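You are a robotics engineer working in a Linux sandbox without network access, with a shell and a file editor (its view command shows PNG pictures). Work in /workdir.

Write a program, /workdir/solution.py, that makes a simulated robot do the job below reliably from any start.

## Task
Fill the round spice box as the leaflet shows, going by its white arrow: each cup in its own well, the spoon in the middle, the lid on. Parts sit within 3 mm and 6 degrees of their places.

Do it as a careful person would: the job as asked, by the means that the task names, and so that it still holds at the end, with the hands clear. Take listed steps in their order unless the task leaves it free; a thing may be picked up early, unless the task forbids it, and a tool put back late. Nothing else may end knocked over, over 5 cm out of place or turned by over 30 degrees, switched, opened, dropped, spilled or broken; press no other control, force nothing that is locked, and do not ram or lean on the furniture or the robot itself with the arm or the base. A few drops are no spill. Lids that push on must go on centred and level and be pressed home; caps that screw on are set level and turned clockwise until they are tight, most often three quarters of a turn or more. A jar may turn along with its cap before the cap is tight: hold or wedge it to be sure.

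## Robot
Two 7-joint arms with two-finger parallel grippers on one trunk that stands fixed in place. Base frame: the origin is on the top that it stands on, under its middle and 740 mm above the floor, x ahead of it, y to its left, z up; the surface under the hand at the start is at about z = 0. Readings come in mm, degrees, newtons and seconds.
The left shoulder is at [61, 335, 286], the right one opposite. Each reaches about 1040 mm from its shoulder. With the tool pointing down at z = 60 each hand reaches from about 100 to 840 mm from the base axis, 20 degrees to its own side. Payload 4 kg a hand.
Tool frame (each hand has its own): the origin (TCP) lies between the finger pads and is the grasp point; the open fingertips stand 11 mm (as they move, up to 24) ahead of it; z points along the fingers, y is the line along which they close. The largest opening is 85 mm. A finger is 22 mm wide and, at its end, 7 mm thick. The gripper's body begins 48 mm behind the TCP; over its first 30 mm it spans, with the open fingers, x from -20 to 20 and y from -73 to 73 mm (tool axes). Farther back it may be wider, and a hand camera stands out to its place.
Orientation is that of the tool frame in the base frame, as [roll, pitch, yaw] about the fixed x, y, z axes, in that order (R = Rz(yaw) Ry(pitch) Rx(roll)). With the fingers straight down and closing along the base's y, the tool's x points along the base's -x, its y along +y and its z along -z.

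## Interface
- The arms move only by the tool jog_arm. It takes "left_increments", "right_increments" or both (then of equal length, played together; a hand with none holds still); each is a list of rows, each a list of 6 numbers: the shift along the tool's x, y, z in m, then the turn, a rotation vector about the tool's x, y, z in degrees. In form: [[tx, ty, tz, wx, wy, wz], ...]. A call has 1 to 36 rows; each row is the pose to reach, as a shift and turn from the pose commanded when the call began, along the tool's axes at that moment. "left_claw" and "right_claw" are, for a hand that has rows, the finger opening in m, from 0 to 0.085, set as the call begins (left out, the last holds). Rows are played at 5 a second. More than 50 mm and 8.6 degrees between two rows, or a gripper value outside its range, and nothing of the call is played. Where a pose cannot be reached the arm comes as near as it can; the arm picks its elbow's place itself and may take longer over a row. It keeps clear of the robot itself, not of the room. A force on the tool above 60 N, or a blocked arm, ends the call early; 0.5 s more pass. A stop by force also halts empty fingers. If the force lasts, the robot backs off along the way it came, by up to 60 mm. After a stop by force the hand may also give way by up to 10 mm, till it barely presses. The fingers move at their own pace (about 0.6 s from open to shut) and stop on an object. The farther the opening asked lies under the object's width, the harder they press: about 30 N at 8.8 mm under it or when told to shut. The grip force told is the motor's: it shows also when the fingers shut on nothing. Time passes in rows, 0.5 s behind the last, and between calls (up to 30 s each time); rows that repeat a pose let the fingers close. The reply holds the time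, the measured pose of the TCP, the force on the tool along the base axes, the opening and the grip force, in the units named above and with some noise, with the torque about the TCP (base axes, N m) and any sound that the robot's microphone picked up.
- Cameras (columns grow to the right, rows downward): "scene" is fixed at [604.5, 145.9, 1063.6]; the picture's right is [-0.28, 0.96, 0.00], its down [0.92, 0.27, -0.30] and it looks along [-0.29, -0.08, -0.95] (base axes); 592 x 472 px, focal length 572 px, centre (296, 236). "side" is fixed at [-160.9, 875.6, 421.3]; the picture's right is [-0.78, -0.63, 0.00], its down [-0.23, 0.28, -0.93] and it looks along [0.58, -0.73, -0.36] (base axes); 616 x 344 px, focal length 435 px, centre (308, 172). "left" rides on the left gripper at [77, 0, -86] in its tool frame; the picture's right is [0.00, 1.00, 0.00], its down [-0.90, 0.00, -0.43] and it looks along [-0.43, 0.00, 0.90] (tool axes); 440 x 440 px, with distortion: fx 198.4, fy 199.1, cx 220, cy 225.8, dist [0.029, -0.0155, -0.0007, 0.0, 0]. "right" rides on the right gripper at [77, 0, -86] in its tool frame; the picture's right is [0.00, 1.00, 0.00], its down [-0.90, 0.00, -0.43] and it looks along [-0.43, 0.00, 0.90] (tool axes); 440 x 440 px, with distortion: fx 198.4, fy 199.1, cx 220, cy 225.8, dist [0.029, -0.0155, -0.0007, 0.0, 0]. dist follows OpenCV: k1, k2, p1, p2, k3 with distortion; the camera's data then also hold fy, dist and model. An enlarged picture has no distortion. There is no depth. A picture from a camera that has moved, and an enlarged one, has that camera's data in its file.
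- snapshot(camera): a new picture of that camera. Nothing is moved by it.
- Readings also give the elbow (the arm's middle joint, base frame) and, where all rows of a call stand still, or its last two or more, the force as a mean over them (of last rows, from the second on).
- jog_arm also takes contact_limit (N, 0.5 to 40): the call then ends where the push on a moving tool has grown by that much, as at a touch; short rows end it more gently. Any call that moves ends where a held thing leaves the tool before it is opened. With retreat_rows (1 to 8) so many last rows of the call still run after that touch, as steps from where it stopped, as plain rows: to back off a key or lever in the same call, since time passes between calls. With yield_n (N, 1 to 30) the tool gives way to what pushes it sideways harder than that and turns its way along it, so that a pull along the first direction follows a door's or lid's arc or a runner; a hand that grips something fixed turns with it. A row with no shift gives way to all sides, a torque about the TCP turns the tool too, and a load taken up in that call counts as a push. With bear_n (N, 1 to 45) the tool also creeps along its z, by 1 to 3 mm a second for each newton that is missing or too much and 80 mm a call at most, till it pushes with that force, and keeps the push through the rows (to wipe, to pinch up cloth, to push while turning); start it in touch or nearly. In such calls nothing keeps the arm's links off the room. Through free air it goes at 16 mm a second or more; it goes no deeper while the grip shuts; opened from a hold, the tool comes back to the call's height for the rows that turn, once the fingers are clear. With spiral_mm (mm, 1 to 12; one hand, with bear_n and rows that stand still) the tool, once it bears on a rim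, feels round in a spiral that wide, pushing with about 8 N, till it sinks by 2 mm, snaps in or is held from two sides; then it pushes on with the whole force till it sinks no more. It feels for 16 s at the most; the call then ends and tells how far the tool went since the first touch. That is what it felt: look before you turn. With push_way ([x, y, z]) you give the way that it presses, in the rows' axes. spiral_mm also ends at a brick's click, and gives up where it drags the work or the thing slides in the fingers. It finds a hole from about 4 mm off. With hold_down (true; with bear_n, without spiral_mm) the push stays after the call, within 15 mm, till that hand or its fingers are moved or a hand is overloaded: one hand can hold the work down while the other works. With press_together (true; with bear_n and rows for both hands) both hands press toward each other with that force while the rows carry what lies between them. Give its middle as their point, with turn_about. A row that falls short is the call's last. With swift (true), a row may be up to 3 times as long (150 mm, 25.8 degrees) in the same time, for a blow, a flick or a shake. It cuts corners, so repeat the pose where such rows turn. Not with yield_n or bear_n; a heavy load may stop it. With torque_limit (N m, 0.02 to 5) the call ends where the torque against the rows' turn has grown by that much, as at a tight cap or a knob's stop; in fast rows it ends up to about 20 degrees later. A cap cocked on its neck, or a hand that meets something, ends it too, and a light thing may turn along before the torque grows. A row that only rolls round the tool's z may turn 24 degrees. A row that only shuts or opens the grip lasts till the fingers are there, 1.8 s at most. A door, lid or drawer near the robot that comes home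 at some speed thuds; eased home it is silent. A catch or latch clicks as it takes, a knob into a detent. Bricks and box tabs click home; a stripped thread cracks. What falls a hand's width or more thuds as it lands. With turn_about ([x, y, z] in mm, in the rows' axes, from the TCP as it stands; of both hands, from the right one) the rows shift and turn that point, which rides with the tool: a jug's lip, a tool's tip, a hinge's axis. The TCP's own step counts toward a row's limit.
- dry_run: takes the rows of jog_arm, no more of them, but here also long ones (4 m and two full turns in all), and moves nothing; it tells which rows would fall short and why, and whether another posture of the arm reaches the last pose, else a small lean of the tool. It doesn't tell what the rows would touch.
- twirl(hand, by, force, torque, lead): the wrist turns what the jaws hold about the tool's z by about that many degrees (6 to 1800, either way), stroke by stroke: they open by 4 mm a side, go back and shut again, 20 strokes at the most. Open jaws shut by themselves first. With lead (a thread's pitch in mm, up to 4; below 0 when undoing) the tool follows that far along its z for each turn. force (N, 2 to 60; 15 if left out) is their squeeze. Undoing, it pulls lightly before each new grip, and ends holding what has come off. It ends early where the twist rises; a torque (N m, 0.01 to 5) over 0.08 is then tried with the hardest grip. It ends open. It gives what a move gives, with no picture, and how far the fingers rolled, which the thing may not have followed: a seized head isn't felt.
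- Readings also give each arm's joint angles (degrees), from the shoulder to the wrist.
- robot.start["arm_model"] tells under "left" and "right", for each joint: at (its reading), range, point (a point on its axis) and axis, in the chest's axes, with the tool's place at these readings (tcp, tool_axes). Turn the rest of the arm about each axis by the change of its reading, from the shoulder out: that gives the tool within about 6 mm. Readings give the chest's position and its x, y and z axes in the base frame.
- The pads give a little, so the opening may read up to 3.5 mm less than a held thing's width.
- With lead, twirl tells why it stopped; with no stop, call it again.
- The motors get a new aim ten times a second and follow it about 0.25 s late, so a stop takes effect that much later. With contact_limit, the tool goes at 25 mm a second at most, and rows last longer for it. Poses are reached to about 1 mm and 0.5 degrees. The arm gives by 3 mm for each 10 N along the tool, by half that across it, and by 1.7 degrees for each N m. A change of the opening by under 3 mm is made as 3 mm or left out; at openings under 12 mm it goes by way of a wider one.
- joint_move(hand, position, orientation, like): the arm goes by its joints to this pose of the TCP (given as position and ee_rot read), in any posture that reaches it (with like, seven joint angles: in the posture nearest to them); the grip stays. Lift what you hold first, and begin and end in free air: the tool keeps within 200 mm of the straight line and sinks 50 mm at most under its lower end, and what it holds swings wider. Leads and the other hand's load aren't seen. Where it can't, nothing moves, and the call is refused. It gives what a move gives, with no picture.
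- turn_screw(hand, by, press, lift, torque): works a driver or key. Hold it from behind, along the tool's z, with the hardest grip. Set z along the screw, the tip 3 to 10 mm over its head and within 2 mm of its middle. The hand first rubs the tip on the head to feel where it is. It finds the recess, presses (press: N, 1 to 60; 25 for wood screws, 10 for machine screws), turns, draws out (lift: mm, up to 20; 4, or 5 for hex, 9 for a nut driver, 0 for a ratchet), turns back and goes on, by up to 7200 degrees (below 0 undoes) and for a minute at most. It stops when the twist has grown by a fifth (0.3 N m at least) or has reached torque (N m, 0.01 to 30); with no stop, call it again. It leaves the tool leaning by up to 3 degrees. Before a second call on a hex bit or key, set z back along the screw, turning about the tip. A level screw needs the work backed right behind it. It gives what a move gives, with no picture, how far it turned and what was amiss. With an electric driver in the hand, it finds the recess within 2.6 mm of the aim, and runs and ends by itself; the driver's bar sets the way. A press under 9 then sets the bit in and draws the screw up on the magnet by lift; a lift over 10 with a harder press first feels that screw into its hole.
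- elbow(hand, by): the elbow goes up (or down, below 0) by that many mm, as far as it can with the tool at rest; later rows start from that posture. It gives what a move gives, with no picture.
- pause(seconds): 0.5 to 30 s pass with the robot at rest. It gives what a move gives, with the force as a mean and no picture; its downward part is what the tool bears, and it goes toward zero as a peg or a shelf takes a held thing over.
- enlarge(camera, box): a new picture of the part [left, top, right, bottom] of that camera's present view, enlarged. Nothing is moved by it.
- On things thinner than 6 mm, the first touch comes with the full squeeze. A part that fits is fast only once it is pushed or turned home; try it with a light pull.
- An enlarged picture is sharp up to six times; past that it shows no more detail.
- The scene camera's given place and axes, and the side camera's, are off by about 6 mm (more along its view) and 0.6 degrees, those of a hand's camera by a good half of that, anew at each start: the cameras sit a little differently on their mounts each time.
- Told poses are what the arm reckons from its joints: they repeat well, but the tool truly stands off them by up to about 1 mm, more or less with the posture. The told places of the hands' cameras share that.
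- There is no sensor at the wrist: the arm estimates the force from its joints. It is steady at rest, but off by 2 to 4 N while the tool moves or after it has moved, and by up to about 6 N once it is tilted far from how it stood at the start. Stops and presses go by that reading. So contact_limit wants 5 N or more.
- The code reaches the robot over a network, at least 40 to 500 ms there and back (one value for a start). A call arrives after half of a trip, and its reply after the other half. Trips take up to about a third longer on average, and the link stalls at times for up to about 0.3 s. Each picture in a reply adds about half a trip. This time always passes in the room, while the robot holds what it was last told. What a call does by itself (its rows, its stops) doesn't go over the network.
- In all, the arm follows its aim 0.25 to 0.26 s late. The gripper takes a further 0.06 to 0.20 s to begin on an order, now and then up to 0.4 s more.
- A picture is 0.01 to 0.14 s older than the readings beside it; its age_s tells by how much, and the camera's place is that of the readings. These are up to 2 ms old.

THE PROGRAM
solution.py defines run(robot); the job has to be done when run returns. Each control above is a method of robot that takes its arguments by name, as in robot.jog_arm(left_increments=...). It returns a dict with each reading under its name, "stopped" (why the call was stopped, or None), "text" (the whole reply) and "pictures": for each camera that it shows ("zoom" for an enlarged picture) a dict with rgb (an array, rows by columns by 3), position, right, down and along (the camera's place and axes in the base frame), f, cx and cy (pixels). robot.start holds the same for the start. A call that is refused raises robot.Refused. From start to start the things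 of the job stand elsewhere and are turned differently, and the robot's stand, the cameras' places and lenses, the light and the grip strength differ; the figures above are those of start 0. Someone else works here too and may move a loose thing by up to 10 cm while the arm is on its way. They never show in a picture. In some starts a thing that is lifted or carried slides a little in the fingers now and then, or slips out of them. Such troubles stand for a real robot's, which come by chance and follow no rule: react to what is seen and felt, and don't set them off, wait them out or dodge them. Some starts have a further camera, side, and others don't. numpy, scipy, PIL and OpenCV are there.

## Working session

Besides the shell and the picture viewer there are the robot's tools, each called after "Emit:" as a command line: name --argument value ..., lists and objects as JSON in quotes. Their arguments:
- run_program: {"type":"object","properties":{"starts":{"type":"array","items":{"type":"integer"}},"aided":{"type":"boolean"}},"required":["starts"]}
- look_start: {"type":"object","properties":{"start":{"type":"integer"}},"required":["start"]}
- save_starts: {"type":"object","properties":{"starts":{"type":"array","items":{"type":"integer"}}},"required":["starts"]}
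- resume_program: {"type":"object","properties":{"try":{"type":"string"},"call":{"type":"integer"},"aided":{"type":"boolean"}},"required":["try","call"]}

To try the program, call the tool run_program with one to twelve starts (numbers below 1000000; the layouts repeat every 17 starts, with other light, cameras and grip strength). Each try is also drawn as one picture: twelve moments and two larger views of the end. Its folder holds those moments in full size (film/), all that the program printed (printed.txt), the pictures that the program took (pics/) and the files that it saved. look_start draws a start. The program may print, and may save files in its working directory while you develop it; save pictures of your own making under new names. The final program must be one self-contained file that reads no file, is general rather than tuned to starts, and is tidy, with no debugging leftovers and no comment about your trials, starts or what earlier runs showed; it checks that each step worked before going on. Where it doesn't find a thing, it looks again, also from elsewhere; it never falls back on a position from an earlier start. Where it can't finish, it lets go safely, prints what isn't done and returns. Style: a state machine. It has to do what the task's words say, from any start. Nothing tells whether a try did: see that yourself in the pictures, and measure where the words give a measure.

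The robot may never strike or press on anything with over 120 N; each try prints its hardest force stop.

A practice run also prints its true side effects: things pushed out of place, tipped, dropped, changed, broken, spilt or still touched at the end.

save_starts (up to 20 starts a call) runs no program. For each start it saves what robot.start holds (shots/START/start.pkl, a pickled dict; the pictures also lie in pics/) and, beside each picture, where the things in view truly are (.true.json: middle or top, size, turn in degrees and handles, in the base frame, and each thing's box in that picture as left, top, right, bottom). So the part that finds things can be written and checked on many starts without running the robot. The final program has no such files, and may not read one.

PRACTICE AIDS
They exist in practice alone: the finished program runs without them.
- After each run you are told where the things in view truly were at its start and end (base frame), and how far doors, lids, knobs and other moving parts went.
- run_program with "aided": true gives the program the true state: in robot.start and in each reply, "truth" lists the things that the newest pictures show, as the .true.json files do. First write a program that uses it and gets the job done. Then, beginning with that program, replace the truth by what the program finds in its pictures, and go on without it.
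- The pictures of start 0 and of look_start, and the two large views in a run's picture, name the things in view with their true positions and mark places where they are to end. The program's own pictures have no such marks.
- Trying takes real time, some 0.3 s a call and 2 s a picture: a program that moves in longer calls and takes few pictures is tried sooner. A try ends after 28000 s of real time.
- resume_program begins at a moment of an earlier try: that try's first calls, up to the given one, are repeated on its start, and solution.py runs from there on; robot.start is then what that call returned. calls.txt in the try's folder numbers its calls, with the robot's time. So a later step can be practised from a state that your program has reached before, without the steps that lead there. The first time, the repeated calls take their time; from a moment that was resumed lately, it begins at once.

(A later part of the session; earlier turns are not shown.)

```bash
cd /workdir && ls runs | tail -20 && cut -c1-200 runs/031_start365/out.txt | tail -150
```

```text
028_start346
028_start347
028_start348
028_start349
029_start350
029_start351
029_start352
029_start353
029_start354
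029_start355
030_start356
030_start357
030_start358
030_start359
030_start360
031_start361
031_start362
031_start363
031_start364
031_start365
395 t=616 cpu=2.9 spoon inspect [408.   48.8  12.4] yaw 68 pitch 16
      measure at [408.3  48.5  11.2] d=[ 0.  -0.1 -0.6] rot=[ 0.1 -0.  -0.2] share=0.56
401 t=628 cpu=0.1 spoon grasp 
407 t=628 cpu=0.0 spoon carry 
408 t=641 cpu=0.9 spoon set_down 
!! set down SPOON_TIP0 [177, 108, 7] r 258 tilt 0
418 t=657 cpu=1.4 spoon approach [187.7  86.5  30.8 118.3  12. ] lean 12 SPOON crowd 17 cost 114
      measure at [180.6 100.6  -0.4] d=[-0.1  0.2 -0.4] rot=[ 0.   0.  -0.1] share=0.52
      measure at [177.5 107.4  -0. ] d=[-0.6 -0.2 -0.1] rot=[-0.8  3.7 -0.3] share=1.00
421 t=663 cpu=2.4 spoon inspect [177.  107.1  -0.1] yaw 118 pitch -0
      measure at [177.5 107.2   0.1] d=[ 0. -0.  0.] rot=[-0.1 -0.  -0. ] share=1.00
427 t=675 cpu=0.1 spoon grasp 
433 t=684 cpu=1.0 spoon carry 
!! spoon: DROP2 to [429, 46, 10] r 143 tilt 164
439 t=688 cpu=1.2 spoon recover 
443 t=726 cpu=6.4 spoon scan middle [428.7  45.1   9.5] yaw 104 pitch 13
463 t=738 cpu=3.0 spoon approach [426.9  52.3  33.  284.3  12.8] lean 0 SPOON_TIP1 crowd 20 cost 64
      measure at [428.7  43.3   3.5] d=[ 0.1 -0.   0.3] rot=[ 0.1  0.2 -0. ] share=0.72
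      measure at [426.4  42.7   5.1] d=[-0.1 -0.1  0.5] rot=[-0.7  1.1 -0.7] share=0.85
466 t=745 cpu=3.2 spoon inspect [429.5  43.4   4.8] yaw 104 pitch 13
472 t=750 cpu=0.6 spoon approach [430.7  38.8  37.7 283.8  13. ] lean 0 SPOON_TIP0 crowd 35 cost 102
      measure at [428.8  43.    4.9] d=[0.1 0.  0.1] rot=[0.1 0.2 0.1] share=0.64
      measure at [426.5  42.6   5. ] d=[-0.2 -0.2  1. ] rot=[-0.6  1.1 -0.7] share=0.83
475 t=756 cpu=2.8 spoon inspect [429.6  43.3   4.6] yaw 104 pitch 13
      measure at [428.8  43.    6.4] d=[ 0.1 -0.1  0.9] rot=[-0.2 -0.  -0.1] share=0.56
481 t=768 cpu=0.1 spoon grasp 
487 t=768 cpu=0.0 spoon carry 
488 t=782 cpu=0.8 spoon set_down 
!! set down SPOON_TIP0 [179, 70, 7] r 230 tilt 180
499 t=797 cpu=0.8 spoon approach [191.   64.   30.  333.3   0. ] lean 0 SPOON crowd 16 cost 123
      measure at [179.9  69.   -1. ] d=[-0.1  0.1 -0.2] rot=[-0.1 -0.1 -0. ] share=0.84
      measure at [180.   68.9  -0.9] d=[-0.  0. -0.] rot=[-0.2  0.  -0.1] share=0.87
503 t=803 cpu=0.8 spoon inspect [179.9  69.   -0.9] yaw 153 pitch 0
509 t=806 cpu=0.7 spoon approach [190.6  63.6  30.1 333.2   0. ] lean 0 SPOON_TIP0 crowd 16 cost 72
      measure at [179.8  69.   -1.3] d=[ 0.  -0.   0.2] rot=[-0.  -0.1  0. ] share=0.86
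      measure at [179.6  69.   -1.5] d=[ 0.  -0.   0.1] rot=[-0.1  0.1 -0.1] share=0.87
512 t=812 cpu=0.8 spoon inspect [179.6  69.1  -1.5] yaw 153 pitch 0
      measure at [180.   69.   -0.5] d=[ 0.2 -0.1  0.4] rot=[-0.  -0.1 -0. ] share=0.84
518 t=823 cpu=0.1 spoon grasp 
524 t=823 cpu=0.0 spoon carry 
525 t=833 cpu=0.6 spoon set_down 
!! set down SPOON_TIP0 [180, 71, 7] r 230 tilt 180
533 t=838 cpu=0.7 spoon approach [190.6  64.6  27.3 333.3   0. ] lean 0 SPOON crowd 25 cost 126
      measure at [179.9  69.4  -1.1] d=[ 0.2 -0.1  0.5] rot=[-0.1 -0.1  0. ] share=0.85
      measure at [180.2  69.2  -0.2] d=[ 0.1 -0.1  0.5] rot=[-0.3 -0.3 -0.1] share=0.84
536 t=843 cpu=0.7 spoon inspect [180.   69.3  -0.2] yaw 153 pitch 0
542 t=847 cpu=0.7 spoon approach [190.8  64.   30.8 333.3   0. ] lean 0 SPOON_TIP0 crowd 14 cost 70
      measure at [179.9  69.4  -1.1] d=[-0.   0.   0.1] rot=[-0.  -0.1 -0. ] share=0.86
      measure at [180.   69.2  -0.7] d=[ 0.  -0.1  0.2] rot=[-0.2 -0.1 -0.1] share=0.86
545 t=853 cpu=1.0 spoon inspect [179.9  69.3  -0.7] yaw 153 pitch 0
      measure at [180.   69.1  -0.2] d=[ 0.2 -0.1  0.3] rot=[-0. -0. -0.] share=0.84
551 t=863 cpu=0.1 spoon grasp 
557 t=863 cpu=0.0 spoon carry 
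558 t=874 cpu=0.8 spoon set_down 
!! set down SPOON_TIP0 [179, 71, 7] r 231 tilt 180
566 t=878 cpu=0.8 spoon approach [190.8  64.5  28.4 333.4   0. ] lean 0 SPOON crowd 20 cost 121
      measure at [179.8  69.7  -1.1] d=[ 0.  -0.   0.2] rot=[-0.1 -0.1  0. ] share=0.86
      measure at [179.7  69.7  -1.3] d=[ 0. -0.  0.] rot=[-0.1  0.1 -0.1] share=0.85
569 t=884 cpu=0.9 spoon inspect [179.6  69.7  -1.3] yaw 153 pitch 0
575 t=888 cpu=0.8 spoon approach [190.4  64.4  29.7 333.4   0. ] lean 0 SPOON_TIP0 crowd 17 cost 73
      measure at [179.6  69.6  -1.4] d=[ 0.1 -0.   0.3] rot=[-0.  -0.1  0. ] share=0.88
      measure at [180.   69.4  -0.3] d=[ 0.1 -0.1  0.4] rot=[-0.3 -0.2 -0.1] share=0.83
578 t=894 cpu=1.1 spoon inspect [179.8  69.5  -0.3] yaw 153 pitch 0
      measure at [179.7  69.4  -0.3] d=[ 0.1 -0.   0.3] rot=[-0.  -0.1 -0. ] share=0.84
584 t=904 cpu=0.1 spoon grasp 
590 t=904 cpu=0.0 spoon carry 
591 t=915 cpu=1.0 spoon set_down 
!! set down SPOON_TIP0 [179, 71, 7] r 231 tilt 180
599 t=920 cpu=1.1 spoon approach [190.6  64.4  28.8 333.4   0. ] lean 0 SPOON crowd 19 cost 120
      measure at [179.3  69.4  -1. ] d=[-0.   0.   0.1] rot=[-0.  -0.1 -0. ] share=0.85
      measure at [179.3  69.3  -1.1] d=[-0. -0.  0.] rot=[-0.1  0.1 -0.1] share=0.87
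602 t=926 cpu=1.0 spoon inspect [179.3  69.4  -1.1] yaw 153 pitch 0
608 t=929 cpu=0.7 spoon approach [190.   64.   29.9 333.3   0. ] lean 0 SPOON_TIP0 crowd 16 cost 73
      measure at [179.1  69.4  -1.2] d=[ 0.1 -0.   0.2] rot=[-0.  -0.1  0. ] share=0.86
      measure at [179.6  69.1   0.2] d=[ 0.1 -0.1  0.5] rot=[-0.4 -0.3 -0.1] share=0.84
611 t=935 cpu=0.8 spoon inspect [179.4  69.3   0.2] yaw 153 pitch 0
      measure at [179.3  69.2  -0.4] d=[ 0.  -0.   0.2] rot=[-0.  -0.1 -0. ] share=0.84
617 t=946 cpu=0.1 spoon grasp 
623 t=946 cpu=0.0 spoon carry 
624 t=956 cpu=0.9 spoon set_down 
!! set down SPOON_TIP0 [179, 71, 7] r 231 tilt 180
632 t=961 cpu=1.1 spoon approach [190.7  65.   29.2 333.3   0. ] lean 0 SPOON crowd 18 cost 119
      measure at [179.5  69.6  -1. ] d=[-0.1  0.   0.1] rot=[-0.1 -0.2  0. ] share=0.86
      measure at [179.9  69.3   0.2] d=[ 0.1 -0.1  0.3] rot=[-0.3 -0.3 -0.1] share=0.83
635 t=967 cpu=0.9 spoon inspect [179.7  69.5   0.2] yaw 153 pitch 0
641 t=971 cpu=0.8 spoon approach [190.4  64.1  31.2 333.4   0. ] lean 0 SPOON_TIP0 crowd 14 cost 70
      measure at [179.6  69.5  -1.1] d=[-0.1  0.   0. ] rot=[-0.  -0.1 -0. ] share=0.86
      measure at [180.   69.3  -0. ] d=[ 0.1 -0.1  0.3] rot=[-0.4 -0.3 -0.1] share=0.80
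644 t=977 cpu=0.9 spoon inspect [179.8  69.5  -0. ] yaw 153 pitch 0
      measure at [179.7  69.4  -0.4] d=[ 0.1 -0.   0.2] rot=[-0. -0. -0.] share=0.83
650 t=988 cpu=0.1 spoon grasp 
656 t=988 cpu=0.0 spoon carry 
657 t=998 cpu=0.8 spoon set_down 
!! set down SPOON_TIP0 [179, 71, 7] r 231 tilt 180
665 t=1003 cpu=0.8 spoon approach [190.5  64.1  28.9 333.3   0. ] lean 0 SPOON crowd 19 cost 120
      measure at [179.3  69.5  -1.1] d=[-0.  0.  0.] rot=[-0.  -0.1 -0. ] share=0.84
      measure at [179.2  69.5  -1.2] d=[-0. -0.  0.] rot=[-0.2  0.  -0.1] share=0.85
668 t=1008 cpu=0.7 spoon inspect [179.1  69.6  -1.2] yaw 153 pitch 0
674 t=1012 cpu=0.7 spoon approach [189.9  64.2  29.8 333.3   0. ] lean 0 SPOON_TIP0 crowd 17 cost 73
      measure at [179.2  69.3  -1.4] d=[ 0.1 -0.   0.3] rot=[-0.  -0.1  0. ] share=0.88
      measure at [179.3  69.2  -0.9] d=[ 0.1 -0.1  0.3] rot=[-0.3 -0.1 -0.1] share=0.88
677 t=1018 cpu=0.7 spoon inspect [179.2  69.3  -0.9] yaw 153 pitch 0
      measure at [179.2  69.5  -0.5] d=[ 0.1 -0.   0.3] rot=[-0. -0. -0.] share=0.84
683 t=1028 cpu=0.1 spoon grasp 
689 t=1028 cpu=0.0 spoon carry 
690 t=1039 cpu=0.7 spoon set_down 
!! set down SPOON_TIP0 [179, 71, 7] r 231 tilt 180
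698 t=1044 cpu=1.0 spoon approach [190.4  65.   28.1 333.4   0. ] lean 0 SPOON crowd 22 cost 123
      measure at [179.   70.1  -1. ] d=[ 0.  -0.   0.2] rot=[-0.  -0.1 -0. ] share=0.86
      measure at [179.3  69.9  -0.2] d=[ 0.  -0.   0.3] rot=[-0.2 -0.1 -0.1] share=0.85
701 t=1050 cpu=1.0 spoon inspect [179.2  70.   -0.2] yaw 153 pitch 0
707 t=1054 cpu=1.0 spoon approach [189.9  64.6  30.8 333.3   0. ] lean 0 SPOON_TIP0 crowd 14 cost 71
      measure at [179.1  70.1  -1.1] d=[-0.   0.   0.1] rot=[-0.  -0.1 -0. ] share=0.88
      measure at [179.4  70.   -0.6] d=[ 0.  -0.1  0.2] rot=[-0.3 -0.1 -0.1] share=0.88
710 t=1060 cpu=0.9 spoon inspect [179.3  70.1  -0.6] yaw 153 pitch 0
      measure at [179.4  69.9  -0.3] d=[ 0.2 -0.1  0.3] rot=[-0.  -0.  -0.1] share=0.84
716 t=1070 cpu=0.1 spoon grasp 
722 t=1070 cpu=0.0 spoon carry 
723 t=1081 cpu=0.9 spoon set_down 
!! set down SPOON_TIP0 [180, 70, 7] r 230 tilt 180
731 t=1086 cpu=0.8 spoon approach [191.3  64.2  28.2 333.4   0. ] lean 0 SPOON crowd 21 cost 121
      measure at [180.   69.2  -1.2] d=[0.  0.  0.1] rot=[-0.  -0.1 -0. ] share=0.86
      measure at [180.2  69.   -0.8] d=[ 0.  -0.   0.2] rot=[-0.2 -0.  -0.1] share=0.85
734 t=1091 cpu=0.8 spoon inspect [180.1  69.1  -0.8] yaw 153 pitch 0
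740 t=1095 cpu=0.8 spoon approach [190.9  63.7  30.2 333.3   0. ] lean 0 SPOON_TIP0 crowd 16 cost 72
      measure at [180.1  69.2  -1.2] d=[ 0.  -0.   0.2] rot=[-0.1 -0.1 -0. ] share=0.86
      measure at [180.3  69.1  -0.4] d=[ 0.1 -0.1  0.3] rot=[-0.3 -0.2 -0.1] share=0.86
743 t=1101 cpu=1.0 spoon inspect [180.2  69.2  -0.4] yaw 153 pitch 0
      measure at [180.3  69.2  -0.5] d=[ 0.1 -0.   0.2] rot=[-0. -0. -0.] share=0.84
749 t=1111 cpu=0.1 spoon grasp 
755 t=1111 cpu=0.0 spoon carry 
756 t=1122 cpu=0.8 spoon set_down 
!! set down SPOON_TIP0 [179, 71, 7] r 231 tilt 180
764 t=1127 cpu=1.0 spoon approach [190.9  64.9  28.5 333.3   0. ] lean 0 SPOON crowd 20 cost 121
      measure at [179.7  69.7  -0.9] d=[ 0.  -0.   0.2] rot=[-0.  -0.1  0. ] share=0.86
      measure at [179.8  69.6  -0.5] d=[ 0.1 -0.1  0.2] rot=[-0.2 -0.1 -0.1] share=0.83
767 t=1132 cpu=0.8 spoon inspect [179.7  69.7  -0.5] yaw 153 pitch 0
773 t=1136 cpu=0.8 spoon approach [190.4  64.3  30.5 333.3   0. ] lean 0 SPOON_TIP0 crowd 15 cost 71
      measure at [179.5  69.7  -0.9] d=[ 0.  -0.   0.2] rot=[-0.  -0.1 -0. ] share=0.86
      measure at [179.9  69.5  -0. ] d=[ 0.1 -0.1  0.3] rot=[-0.3 -0.2 -0.1] share=0.85
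776 t=1142 cpu=0.8 spoon inspect [179.7  69.6  -0. ] yaw 153 pitch 0
      measure at [179.7  69.9  -0.5] d=[ 0.  -0.   0.2] rot=[-0.  -0.1 -0. ] share=0.85
782 t=1152 cpu=0.1 spoon grasp 
788 t=1152 cpu=0.0 spoon carry 
789 t=1163 cpu=0.9 spoon set_down 
!! set down SPOON_TIP0 [179, 71, 7] r 231 tilt 180
797 t=1167 cpu=0.0 spoon give_up 
!! end spoon [179, 71, 7] r 231 tilt 180
801 t=1172 cpu=0.1 spoon finish 
!! Not done: spoon, lid
```

```bash
cd /workdir && cat src/00_head.py src/05_const.py src/12_room.py src/13_parts.py
```

```text
"""Fills the round spice box as its leaflet shows: eight cups, the spoon, then the lid.

Lengths are in mm and angles in degrees, in the robot's base frame.
"""
from collections import Counter
from contextlib import suppress
from copy import copy
from dataclasses import dataclass, replace
from enum import Enum
from itertools import chain

import cv2
import numpy as np
from scipy import ndimage
from scipy.optimize import linear_sum_assignment
from scipy.sparse.csgraph import dijkstra
from scipy.spatial import ConvexHull
from scipy.spatial.transform import Rotation

HANDS = ("left", "right")

# The parts, in mm. The box's own x axis is the way its arrow points.
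BOX_RADIUS, BOX_TOP, LEDGE_TOP, PLATEAU_RADIUS = 114.0, 20.0, 12.2, 106.4
WELL_RING, WELL_RADIUS, WELL_LIP, WELL_FLOOR = 78.1, 24.7, 18.7, 8.0
WELL_ANGLES = -112.5 - 45.0 * np.arange(8)  # the leaflet's order: the four far wells, then the four near ones
SLOT = [(-13.9, -43.0), (13.9, -43.0), (13.9, 43.0), (-13.9, 43.0)]
SLOT_FLOOR = 15.0
ARROW = [(21.6, -13.5), (46.5, 0.0), (21.6, 13.5)]
CUP_RADIUS, RIM_RADIUS, INNER_RADIUS, CUP_HEIGHT, SPICE_LEVEL, TRAY_FLOOR = 24.0, 23.5, 23.05, 32.0, 27.7, 4.0
SPOON_HEIGHT, SPOON_REST, BOWL, BOWL_RADIUS = 13.0, 11.0, np.array([28.0, 0.0, 8.3]), 12.0
BOWL_UP, BOWL_DOWN = (8.3, 5.0, 9.2), (4.7, 8.4, 10.0)  # height of the rim, height and radius of the floor
LID_RADIUS, LID_SKIRT, LID_HEIGHT, KNOB_RADIUS = 112.5, 42.0, 61.0, 13.0

# The leaflet, in its own plane: x across from its middle, y up from its foot. Its last panel shows the box from above.
SHEET_WIDTH, SHEET_HEIGHT, SHEET_SLOPE = 420.0, 300.0, 62.0
PANEL, PANEL_RADIUS = np.array([125.5, 65.0, 0.0]), 52.5
DARK_DISCS = [(PANEL, 44), ((-26.5, 68, 0), 48), ((-151, 195, 0), 30)]

# Tones: log brightness, red over green, and yellow over blue, all against the table top.
SPICES = {"cardamom": (-0.29, -0.04, 0.50), "rose petal": (0.04, 0.68, 0.04), "clove": (-0.94, 0.21, 0.06),
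          "turmeric": (-0.21, 0.38, 1.37), "dried peel": (-0.35, 0.75, 1.04), "cinnamon": (-0.50, 0.52, 0.49),
          "rock sugar": (0.40, 0.15, 0.02), "chilli": (-0.62, 1.14, 0.59)}
WHITE = "rock sugar"
WOOD, KNOB, HANDLE, GOLD = (-0.68, 0.44, 0.32), (-0.65, 0.45, 0.37), (0.05, 0.32, 0.42), (-0.25, 0.37, 1.0)
STEEL = (-0.1, 0.12, -0.03)


# ---------------------------------------------------------------- bodies and obstacles

def finger_tip(width):
    """How far the fingertips stand ahead of the TCP at this opening."""
    return min(24.0, np.sqrt(57.0 ** 2 - (width / 2 - 5.0) ** 2) - 32.0)


def hand_parts(width):
    """The hand as convex parts, each an array of balls (x, y, z, radius) in the tool frame."""
    tip, half = finger_tip(width), width / 2
    parts = []
    for side in (-1, 1):
        parts.append([(x, side * (half + y), tip - 2, 2) for x in (-9, 0, 9) for y in (2, 5)]
                     + [(x, side * (half + 7), tip - z, 6) for x in (-6, 6) for z in (12, 22, 32)])
        parts.append([(x, side * (half + y), tip - 47, 11) for x in (-8, 8) for y in (10, 22)]
                     + [(0, side * (half + 22 + k * (36 - half)), tip - 47 - k * (39 + tip), 16) for k in (0.3, 0.65, 1)])
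    parts.append([(0, y, -68, 22) for y in (-22, 0, 22)])
    parts.append([(-44, y, z, 16) for y in (-8, 8) for z in (-90, -112)])
    parts.append([(80, 0, -100, 23), (55, 0, -113, 10)])
    parts.append([(57, y, -150, 26) for y in (-26, 0, 26)])
    parts.append([(0, 0, z, radius) for z, radius in ((-120, 42), (-150, 42), (-185, 44), (-220, 48), (-260, 52))])
    return [np.array(part, float) for part in parts]


def placed(balls, origin, axes):
    """Balls given in a frame, for an array of poses of that frame."""
    centres = balls[:, :3] @ transposed(axes) + origin[..., None, :]
    return np.concatenate([centres, np.broadcast_to(balls[:, 3:], centres.shape[:-1] + (1,))], -1)


def link_balls(points):
    """Balls along the upper arm (the first six) and the forearm."""
    shoulder, elbow, wrist = (points[..., i, None, :] for i in (1, 3, 5))
    upper = shoulder + np.linspace(0, 1, 7)[:-1, None] * (elbow - shoulder)
    fore = elbow + np.linspace(0, 1, 6)[:, None] * (wrist - elbow)
    centres = np.concatenate([upper, fore], -2)
    radii = np.array([72, 68, 52, 50, 52, 66, 70, 62, 48, 46, 56, 60], float)
    return np.concatenate([centres, np.broadcast_to(radii[:, None], centres.shape[:-1] + (1,))], -1)


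def drum(centre, axis, radius, height):
    return "drum", (centre, axis, radius, height)


def column(foot, radius, top):
    return drum(at_height(foot, 0.0), UP, radius, 2 * top)


def block(centre, axes, half_size):
    return "block", (np.array(centre, float), axes, np.array(half_size, float))


def rod(start, end, radius):
    return "rod", (np.array(start, float), np.array(end, float), radius)


def wall(normal, offset):
    return "wall", (np.array(normal, float), offset)


def gripper_blocks(tcp, axes, width):
    """The fingers and the palm, as they stand in the way of the hand's own camera."""
    pieces = ((12, 4, 20, 21), (14, 8, 32, 18), (20, 17, 62, 26))
    return [block(tcp - 70 * axes[:, 2], axes, (20, 75, 24))] + [
        block(tcp + axes @ (0, side * (width / 2 + y), finger_tip(width) - back), axes, (x, y + 0.7, z))
        for side in (-1, 1) for x, y, back, z in pieces]


def distance_to(obstacle, points):
    kind, shape = obstacle
    if kind == "wall":
        return shape[1] - points @ shape[0]
    if kind == "rod":
        start, end, radius = shape
        share = np.clip((points - start) @ (end - start) / max(length(end - start) ** 2, 1e-9), 0, 1)
        return length(points - start - share[..., None] * (end - start)) - radius
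    if kind == "drum":
        centre, axis, radius, height = shape
        along = (points - centre) @ axis
        beyond = np.stack([length(points - centre - along[..., None] * axis) - radius, np.abs(along) - height / 2], -1)
    else:
        beyond = np.abs((points - shape[0]) @ shape[1]) - shape[2]
    return length(np.maximum(beyond, 0)) + np.minimum(beyond.max(-1), 0)


def gaps(obstacles, balls, horizon=30.0):
    """For each set of balls, its gap to each obstacle, up to the horizon."""
    sets = balls.reshape(-1, *balls.shape[-2:])
    result = np.full((len(sets), len(obstacles) + 1), horizon)
    for first in range(0, sets.shape[1], 6):
        group = sets[:, first:first + 6]
        middle = group[..., :3].mean(1)
        size = (length(group[..., :3] - middle[:, None]) + group[..., 3]).max(1)
        for i, obstacle in enumerate(obstacles):
            near = np.flatnonzero(distance_to(obstacle, middle) - size < horizon)
            if len(near):
                gap = (distance_to(obstacle, group[near, :, :3]) - group[near, :, 3]).min(1)
                result[near, i] = np.minimum(result[near, i], gap)
    return result.reshape(balls.shape[:-2] + (-1,))


def crowding(gap):
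    """A cost that grows as the gaps along the last axis close, and soars once one is shut."""
    return (40 * np.exp(-np.maximum(gap, 0) / 5) + np.where(gap < 0, BLOCKED - 50 * gap, 0)).sum(-1)


BLOCKED = 1000.0
TABLE = wall(-UP, 0.0)
MAST_BALLS = [np.array(balls, float) for balls in ([(0, 0, 45, 50), (0, 0, 60, 50)], [(-95, 0, 104, 30), (45, 0, 104, 30)],
                                                   [(0, 0, 110, 26), (-245, 0, 1000, 26)])]
MAST = [column((0, 0, 0), 56, 75), block((-28, 0, 104), np.eye(3), (97, 36, 23)), rod((0, 0, 110), (-245, 0, 1000), 28)]


# ---------------------------------------------------------------- the parts as loads

def ring_of_balls(radius, z, count, size):
    return np.column_stack([(radius - size) * heading(np.arange(count) * 360.0 / count) + z * UP, np.full(count, size)])


@dataclass(eq=False)
class Kind:
    """How a kind of part is held and carried."""
    height: float
    width: float         # between the pads
    opening: float       # of the fingers on the way down to it
    release: float       # of the fingers when letting go
    overlap: float       # how far the fingertips reach below its top
    hover: float         # distance from which the hand looks before it takes it
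    carry_height: float  # of its underside
    entry: float         # height over its place from which it is lowered by feel
    press: float         # force that seats it
    slack: float         # how near to its place it has to seem, to be surely in it
    least_share: float   # of its outline that close views have to show
    sure_share: float    # of its outline that makes a second view needless
    leans: tuple         # of the tool, to be tried in turn
    tilts: tuple         # at which it is sought if it does not stand level
    balls: np.ndarray
    grip_x: float = 0.0
    round: bool = True
    makeshift: bool = False   # held so, it has to be set down and grasped anew
    rest_height: float = 0.0  # of its foot when it is set down
    rest_lean: float = 0.0    # of the tool, if it is to tip the part over as it sets it down

    def grip(self, lean):
        """The point between the pads, in the part's own frame, for a tool that leans this much from the part's axis."""
        lowest = 8 * np.cos(np.radians(lean)) + 11 * np.sin(np.radians(abs(lean)))
        return np.array([self.grip_x, 0.0, self.height - self.overlap + lowest])

    def load(self, lean):
        """The part as balls in the tool frame."""
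        axes = tool_axes(0.0, lean)
        return placed(self.balls, (finger_tip(self.width) - 8) * UP - self.grip(lean)[2] * UP @ axes, axes.T)


MOST_LEAN = 62  # of the tool, when it sets a part down
CUP = Kind(CUP_HEIGHT, 48, 66, 58, 18, 70, 54, 16, 8, 6.0, 0.5, 0.7, (0, 12, 22, 32, 42, 52, 62), (22, 45),
           np.concatenate([ring_of_balls(CUP_RADIUS, z, 6, 8) for z in (8, 24)]))
CUP_BY_ENDS = replace(CUP, height=2 * CUP_RADIUS, width=CUP_HEIGHT, opening=46, release=44, overlap=11, leans=(0, 12, 22),
                      round=False, makeshift=True, balls=placed(CUP.balls, np.array([0, CUP_HEIGHT / 2, CUP_RADIUS]), turn((1, 0, 0), 90)))
CUP_BY_FOOT = replace(CUP, makeshift=True)
SPOON = Kind(SPOON_HEIGHT, 12, 28, 22, 8, 70, 54, 12, 8, 3.0, 0.5, 0.75, (0, 12, 22), (15,),
             np.array([(x, 0, 8, 10) for x in np.linspace(-50, 50, 6)]), grip_x=-12.0, round=False)
SPOON_ASKEW = replace(SPOON, opening=21, overlap=6, least_share=0.3, makeshift=True)
SPOON_BY_TIPS = [replace(SPOON_ASKEW, grip_x=x) for x in (-12.0, 2.0, -31.0, -42.0)]
SPOON_BY_ENDS = [replace(SPOON, width=80, opening=85, release=85, overlap=9, leans=(0,), grip_x=x, makeshift=True, rest_height=9.0,
                         rest_lean=35.0, balls=placed(SPOON.balls, 0 * UP, turn_z(90))) for x in (0.0, 6.0, -6.0)]
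SPOON_TO_TURN = replace(SPOON, release=56, carry_height=95, leans=(62, 52), makeshift=True, rest_height=30.0, rest_lean=-50.0)
LID = Kind(LID_HEIGHT, 26, 54, 48, 14, 80, 56, 34, 20, 3.0, 0.25, 0.5, (0, 12, 22), (6, 13),
           np.concatenate([ring_of_balls(LID_RADIUS, z, 24, 8) for z in (8, 34)] + [ring_of_balls(60, 8, 6, 8)]))


@dataclass(eq=False)
class Part:
    """A part, or the place where it is to go. The foot is the middle of its underside."""
    name: str
    kind: Kind
    foot: np.ndarray
    yaw: float = 0.0
    pitch: float = 0.0  # by which it is tipped toward its yaw
    share: float = 0.0  # of its outline that close views have confirmed

    @property
    def axes(self):
        return turn_z(self.yaw) @ turn_y(self.pitch)

    @property
    def top(self):
        return self.foot + self.kind.height * self.axes[:, 2]

    @property
    def middle(self):
        return (self.foot + self.top) / 2

    @property
    def toppled(self):
        """Whether it is a cup that does not stand on its foot."""
        return self.name in SPICES and (self.pitch > 55 or self.kind.makeshift)

    @property
    def placeable(self):
        return not self.toppled and not self.kind.makeshift

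    @property
    def opening(self):
        """A cup that has fallen often lies close to other things, so the fingers go down to it less wide."""
        return self.kind.opening - 9 * (self.kind is CUP and self.pitch != 0)

    def posed(self, foot, axes):
        """This part at a measured pose. A slight tilt, and any roll of the spoon, is left out."""
        if self.kind.round:
            yaw, pitch = bearing(axes[:, 2]), np.degrees(np.arccos(np.clip(axes[2, 2], -1, 1)))
        else:
            yaw, pitch = bearing(axes[:, 0]), -np.degrees(np.arcsin(axes[2, 0]))
        part = replace(self, yaw=yaw, pitch=pitch * (abs(pitch) > 5))
        return replace(part, foot=foot + self.kind.height * (axes - part.axes)[:, 2])

    def reversed(self):
        """This part, end for end."""
        return replace(self, foot=self.top, yaw=self.yaw + 180, pitch=180 - self.pitch)

    def holds(self):
        """The ways to hold it, the best first. The others serve where it lies hemmed in."""
        if self.name == "spoon":
            by_ends = SPOON_BY_ENDS * bool(abs(self.pitch) < 16)
            return by_ends + SPOON_BY_TIPS if self.kind is SPOON_ASKEW else [self.kind] + SPOON_BY_TIPS + by_ends
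        return [self.kind] + ([] if self.pitch < 70 else [CUP_BY_ENDS if self.pitch < 110 else CUP_BY_FOOT])

    def recast(self, kind):
        """This part, held in another way. Held by its ends or its foot, it is a load with axes of its own."""
        if (kind in SPOON_BY_ENDS) != (self.kind in SPOON_BY_ENDS):
            return Part(self.name, kind, self.foot, self.yaw + (90 if kind in SPOON_BY_ENDS else -90))
        if kind is self.kind or self.name not in SPICES:
            return replace(self, kind=kind)
        if CUP_BY_FOOT in (kind, self.kind):
            return replace(self.reversed(), kind=kind)
        if kind is CUP_BY_ENDS:
            return Part(self.name, kind, self.middle - CUP_RADIUS * UP, self.yaw + 90)
        return Part(self.name, kind, self.middle - CUP_HEIGHT / 2 * heading(self.yaw - 90), self.yaw - 90, 90.0)

    def settled(self):
        """This part as it comes to rest once it is let go on the table."""
        part = self.recast({"spoon": SPOON, "lid": LID}.get(self.name, CUP))
        pitch = 90.0 * round(part.pitch / 90) * (part.kind is CUP)
        return replace(part, foot=at_height(part.foot, {0: 0, 90: CUP_RADIUS, 180: CUP_HEIGHT}[pitch]), pitch=pitch) if part.pitch else part

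    def leans(self):
        """The tool's leans from the part's axis, in the order in which they are tried."""
        if self.toppled and self.kind is CUP:
            return [self.pitch + lean for lean in (-28, -14, 0, -38) if self.pitch + lean < 168]
        return (*self.kind.leans, abs(self.pitch)) if self.name == "spoon" and abs(self.pitch) > 25 else self.kind.leans

    def skew(self, yaws):
        """The angle at which the pads meet the part's sides, at these yaws of the tool."""
        return np.degrees(np.arcsin(np.abs(np.sin(np.radians(self.pitch)) * np.sin(np.radians(yaws - self.yaw)))))

    def grasp_yaws(self):
        yaws = self.yaw + np.arange(0.0, 360.0, 10.0 if self.kind.round else 180.0)
        return yaws[self.skew(yaws) < 11.5]

    def grasps(self, yaws, lean):
        """The tool's poses for holding the part, at these yaws and at this lean from the part's axis."""
        leans = lean - np.degrees(np.arctan2(heading(yaws) @ self.axes[:, 2], self.axes[2, 2]))
        tcp = self.foot + self.axes @ self.kind.grip(lean) - (finger_tip(self.kind.width) - 8) * tool_axes(yaws, leans)[..., 2]
        return np.column_stack([tcp, yaws, leans])

    def lifts(self, yaws, lean, backward):
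        """Corners of the ways up to carrying height, straight up or back along the tool.

        There the part is turned upright, or so nearly that it will fall back on its foot; failing that, onto its side.
        """
        grasps, grip = self.grasps(yaws, lean), self.kind.grip(lean)
        foot = self.foot + (self.axes - turn_z(self.yaw)) @ grip
        rise = max(self.kind.carry_height - foot[2], 14.0) + 6 * (self.pitch != 0)
        along = pose_axes(grasps)[..., 2]
        way = 12 * UP + (rise - 12) * (along / along[..., 2:] if backward else UP + 0 * along)
        level = replace(self, foot=foot, pitch=0.0).grasps(yaws, min(lean - 90 * (lean > MOST_LEAN + 40), MOST_LEAN))
        return np.stack([grasps, shifted(grasps, 12 * UP + 0 * along), shifted(grasps, way), shifted(level, way)], -2)

    def obstacles(self):
        top = self.top[2]
        if self.kind is CUP:
            return [drum(self.middle, self.axes[:, 2], CUP_RADIUS + 1, CUP_HEIGHT)]
        if self.kind is LID:
            return [column(self.foot, LID_RADIUS + 2, self.foot[2] + LID_SKIRT), column(self.foot, KNOB_RADIUS + 2, top)]
        return [block(at_height(self.foot, 0), turn_z(self.yaw), (42, 8, top)), column(self.foot + self.axes @ BOWL, BOWL_RADIUS + 1, top)]


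@dataclass(eq=False)
class Pick:
    """A planned grasp."""
    part: Part
    lean: float
    joints: np.ndarray
    hover: np.ndarray
    grasp: np.ndarray
    backward: bool
    crowding: float  # of the hand on its way down
    cost: float
```

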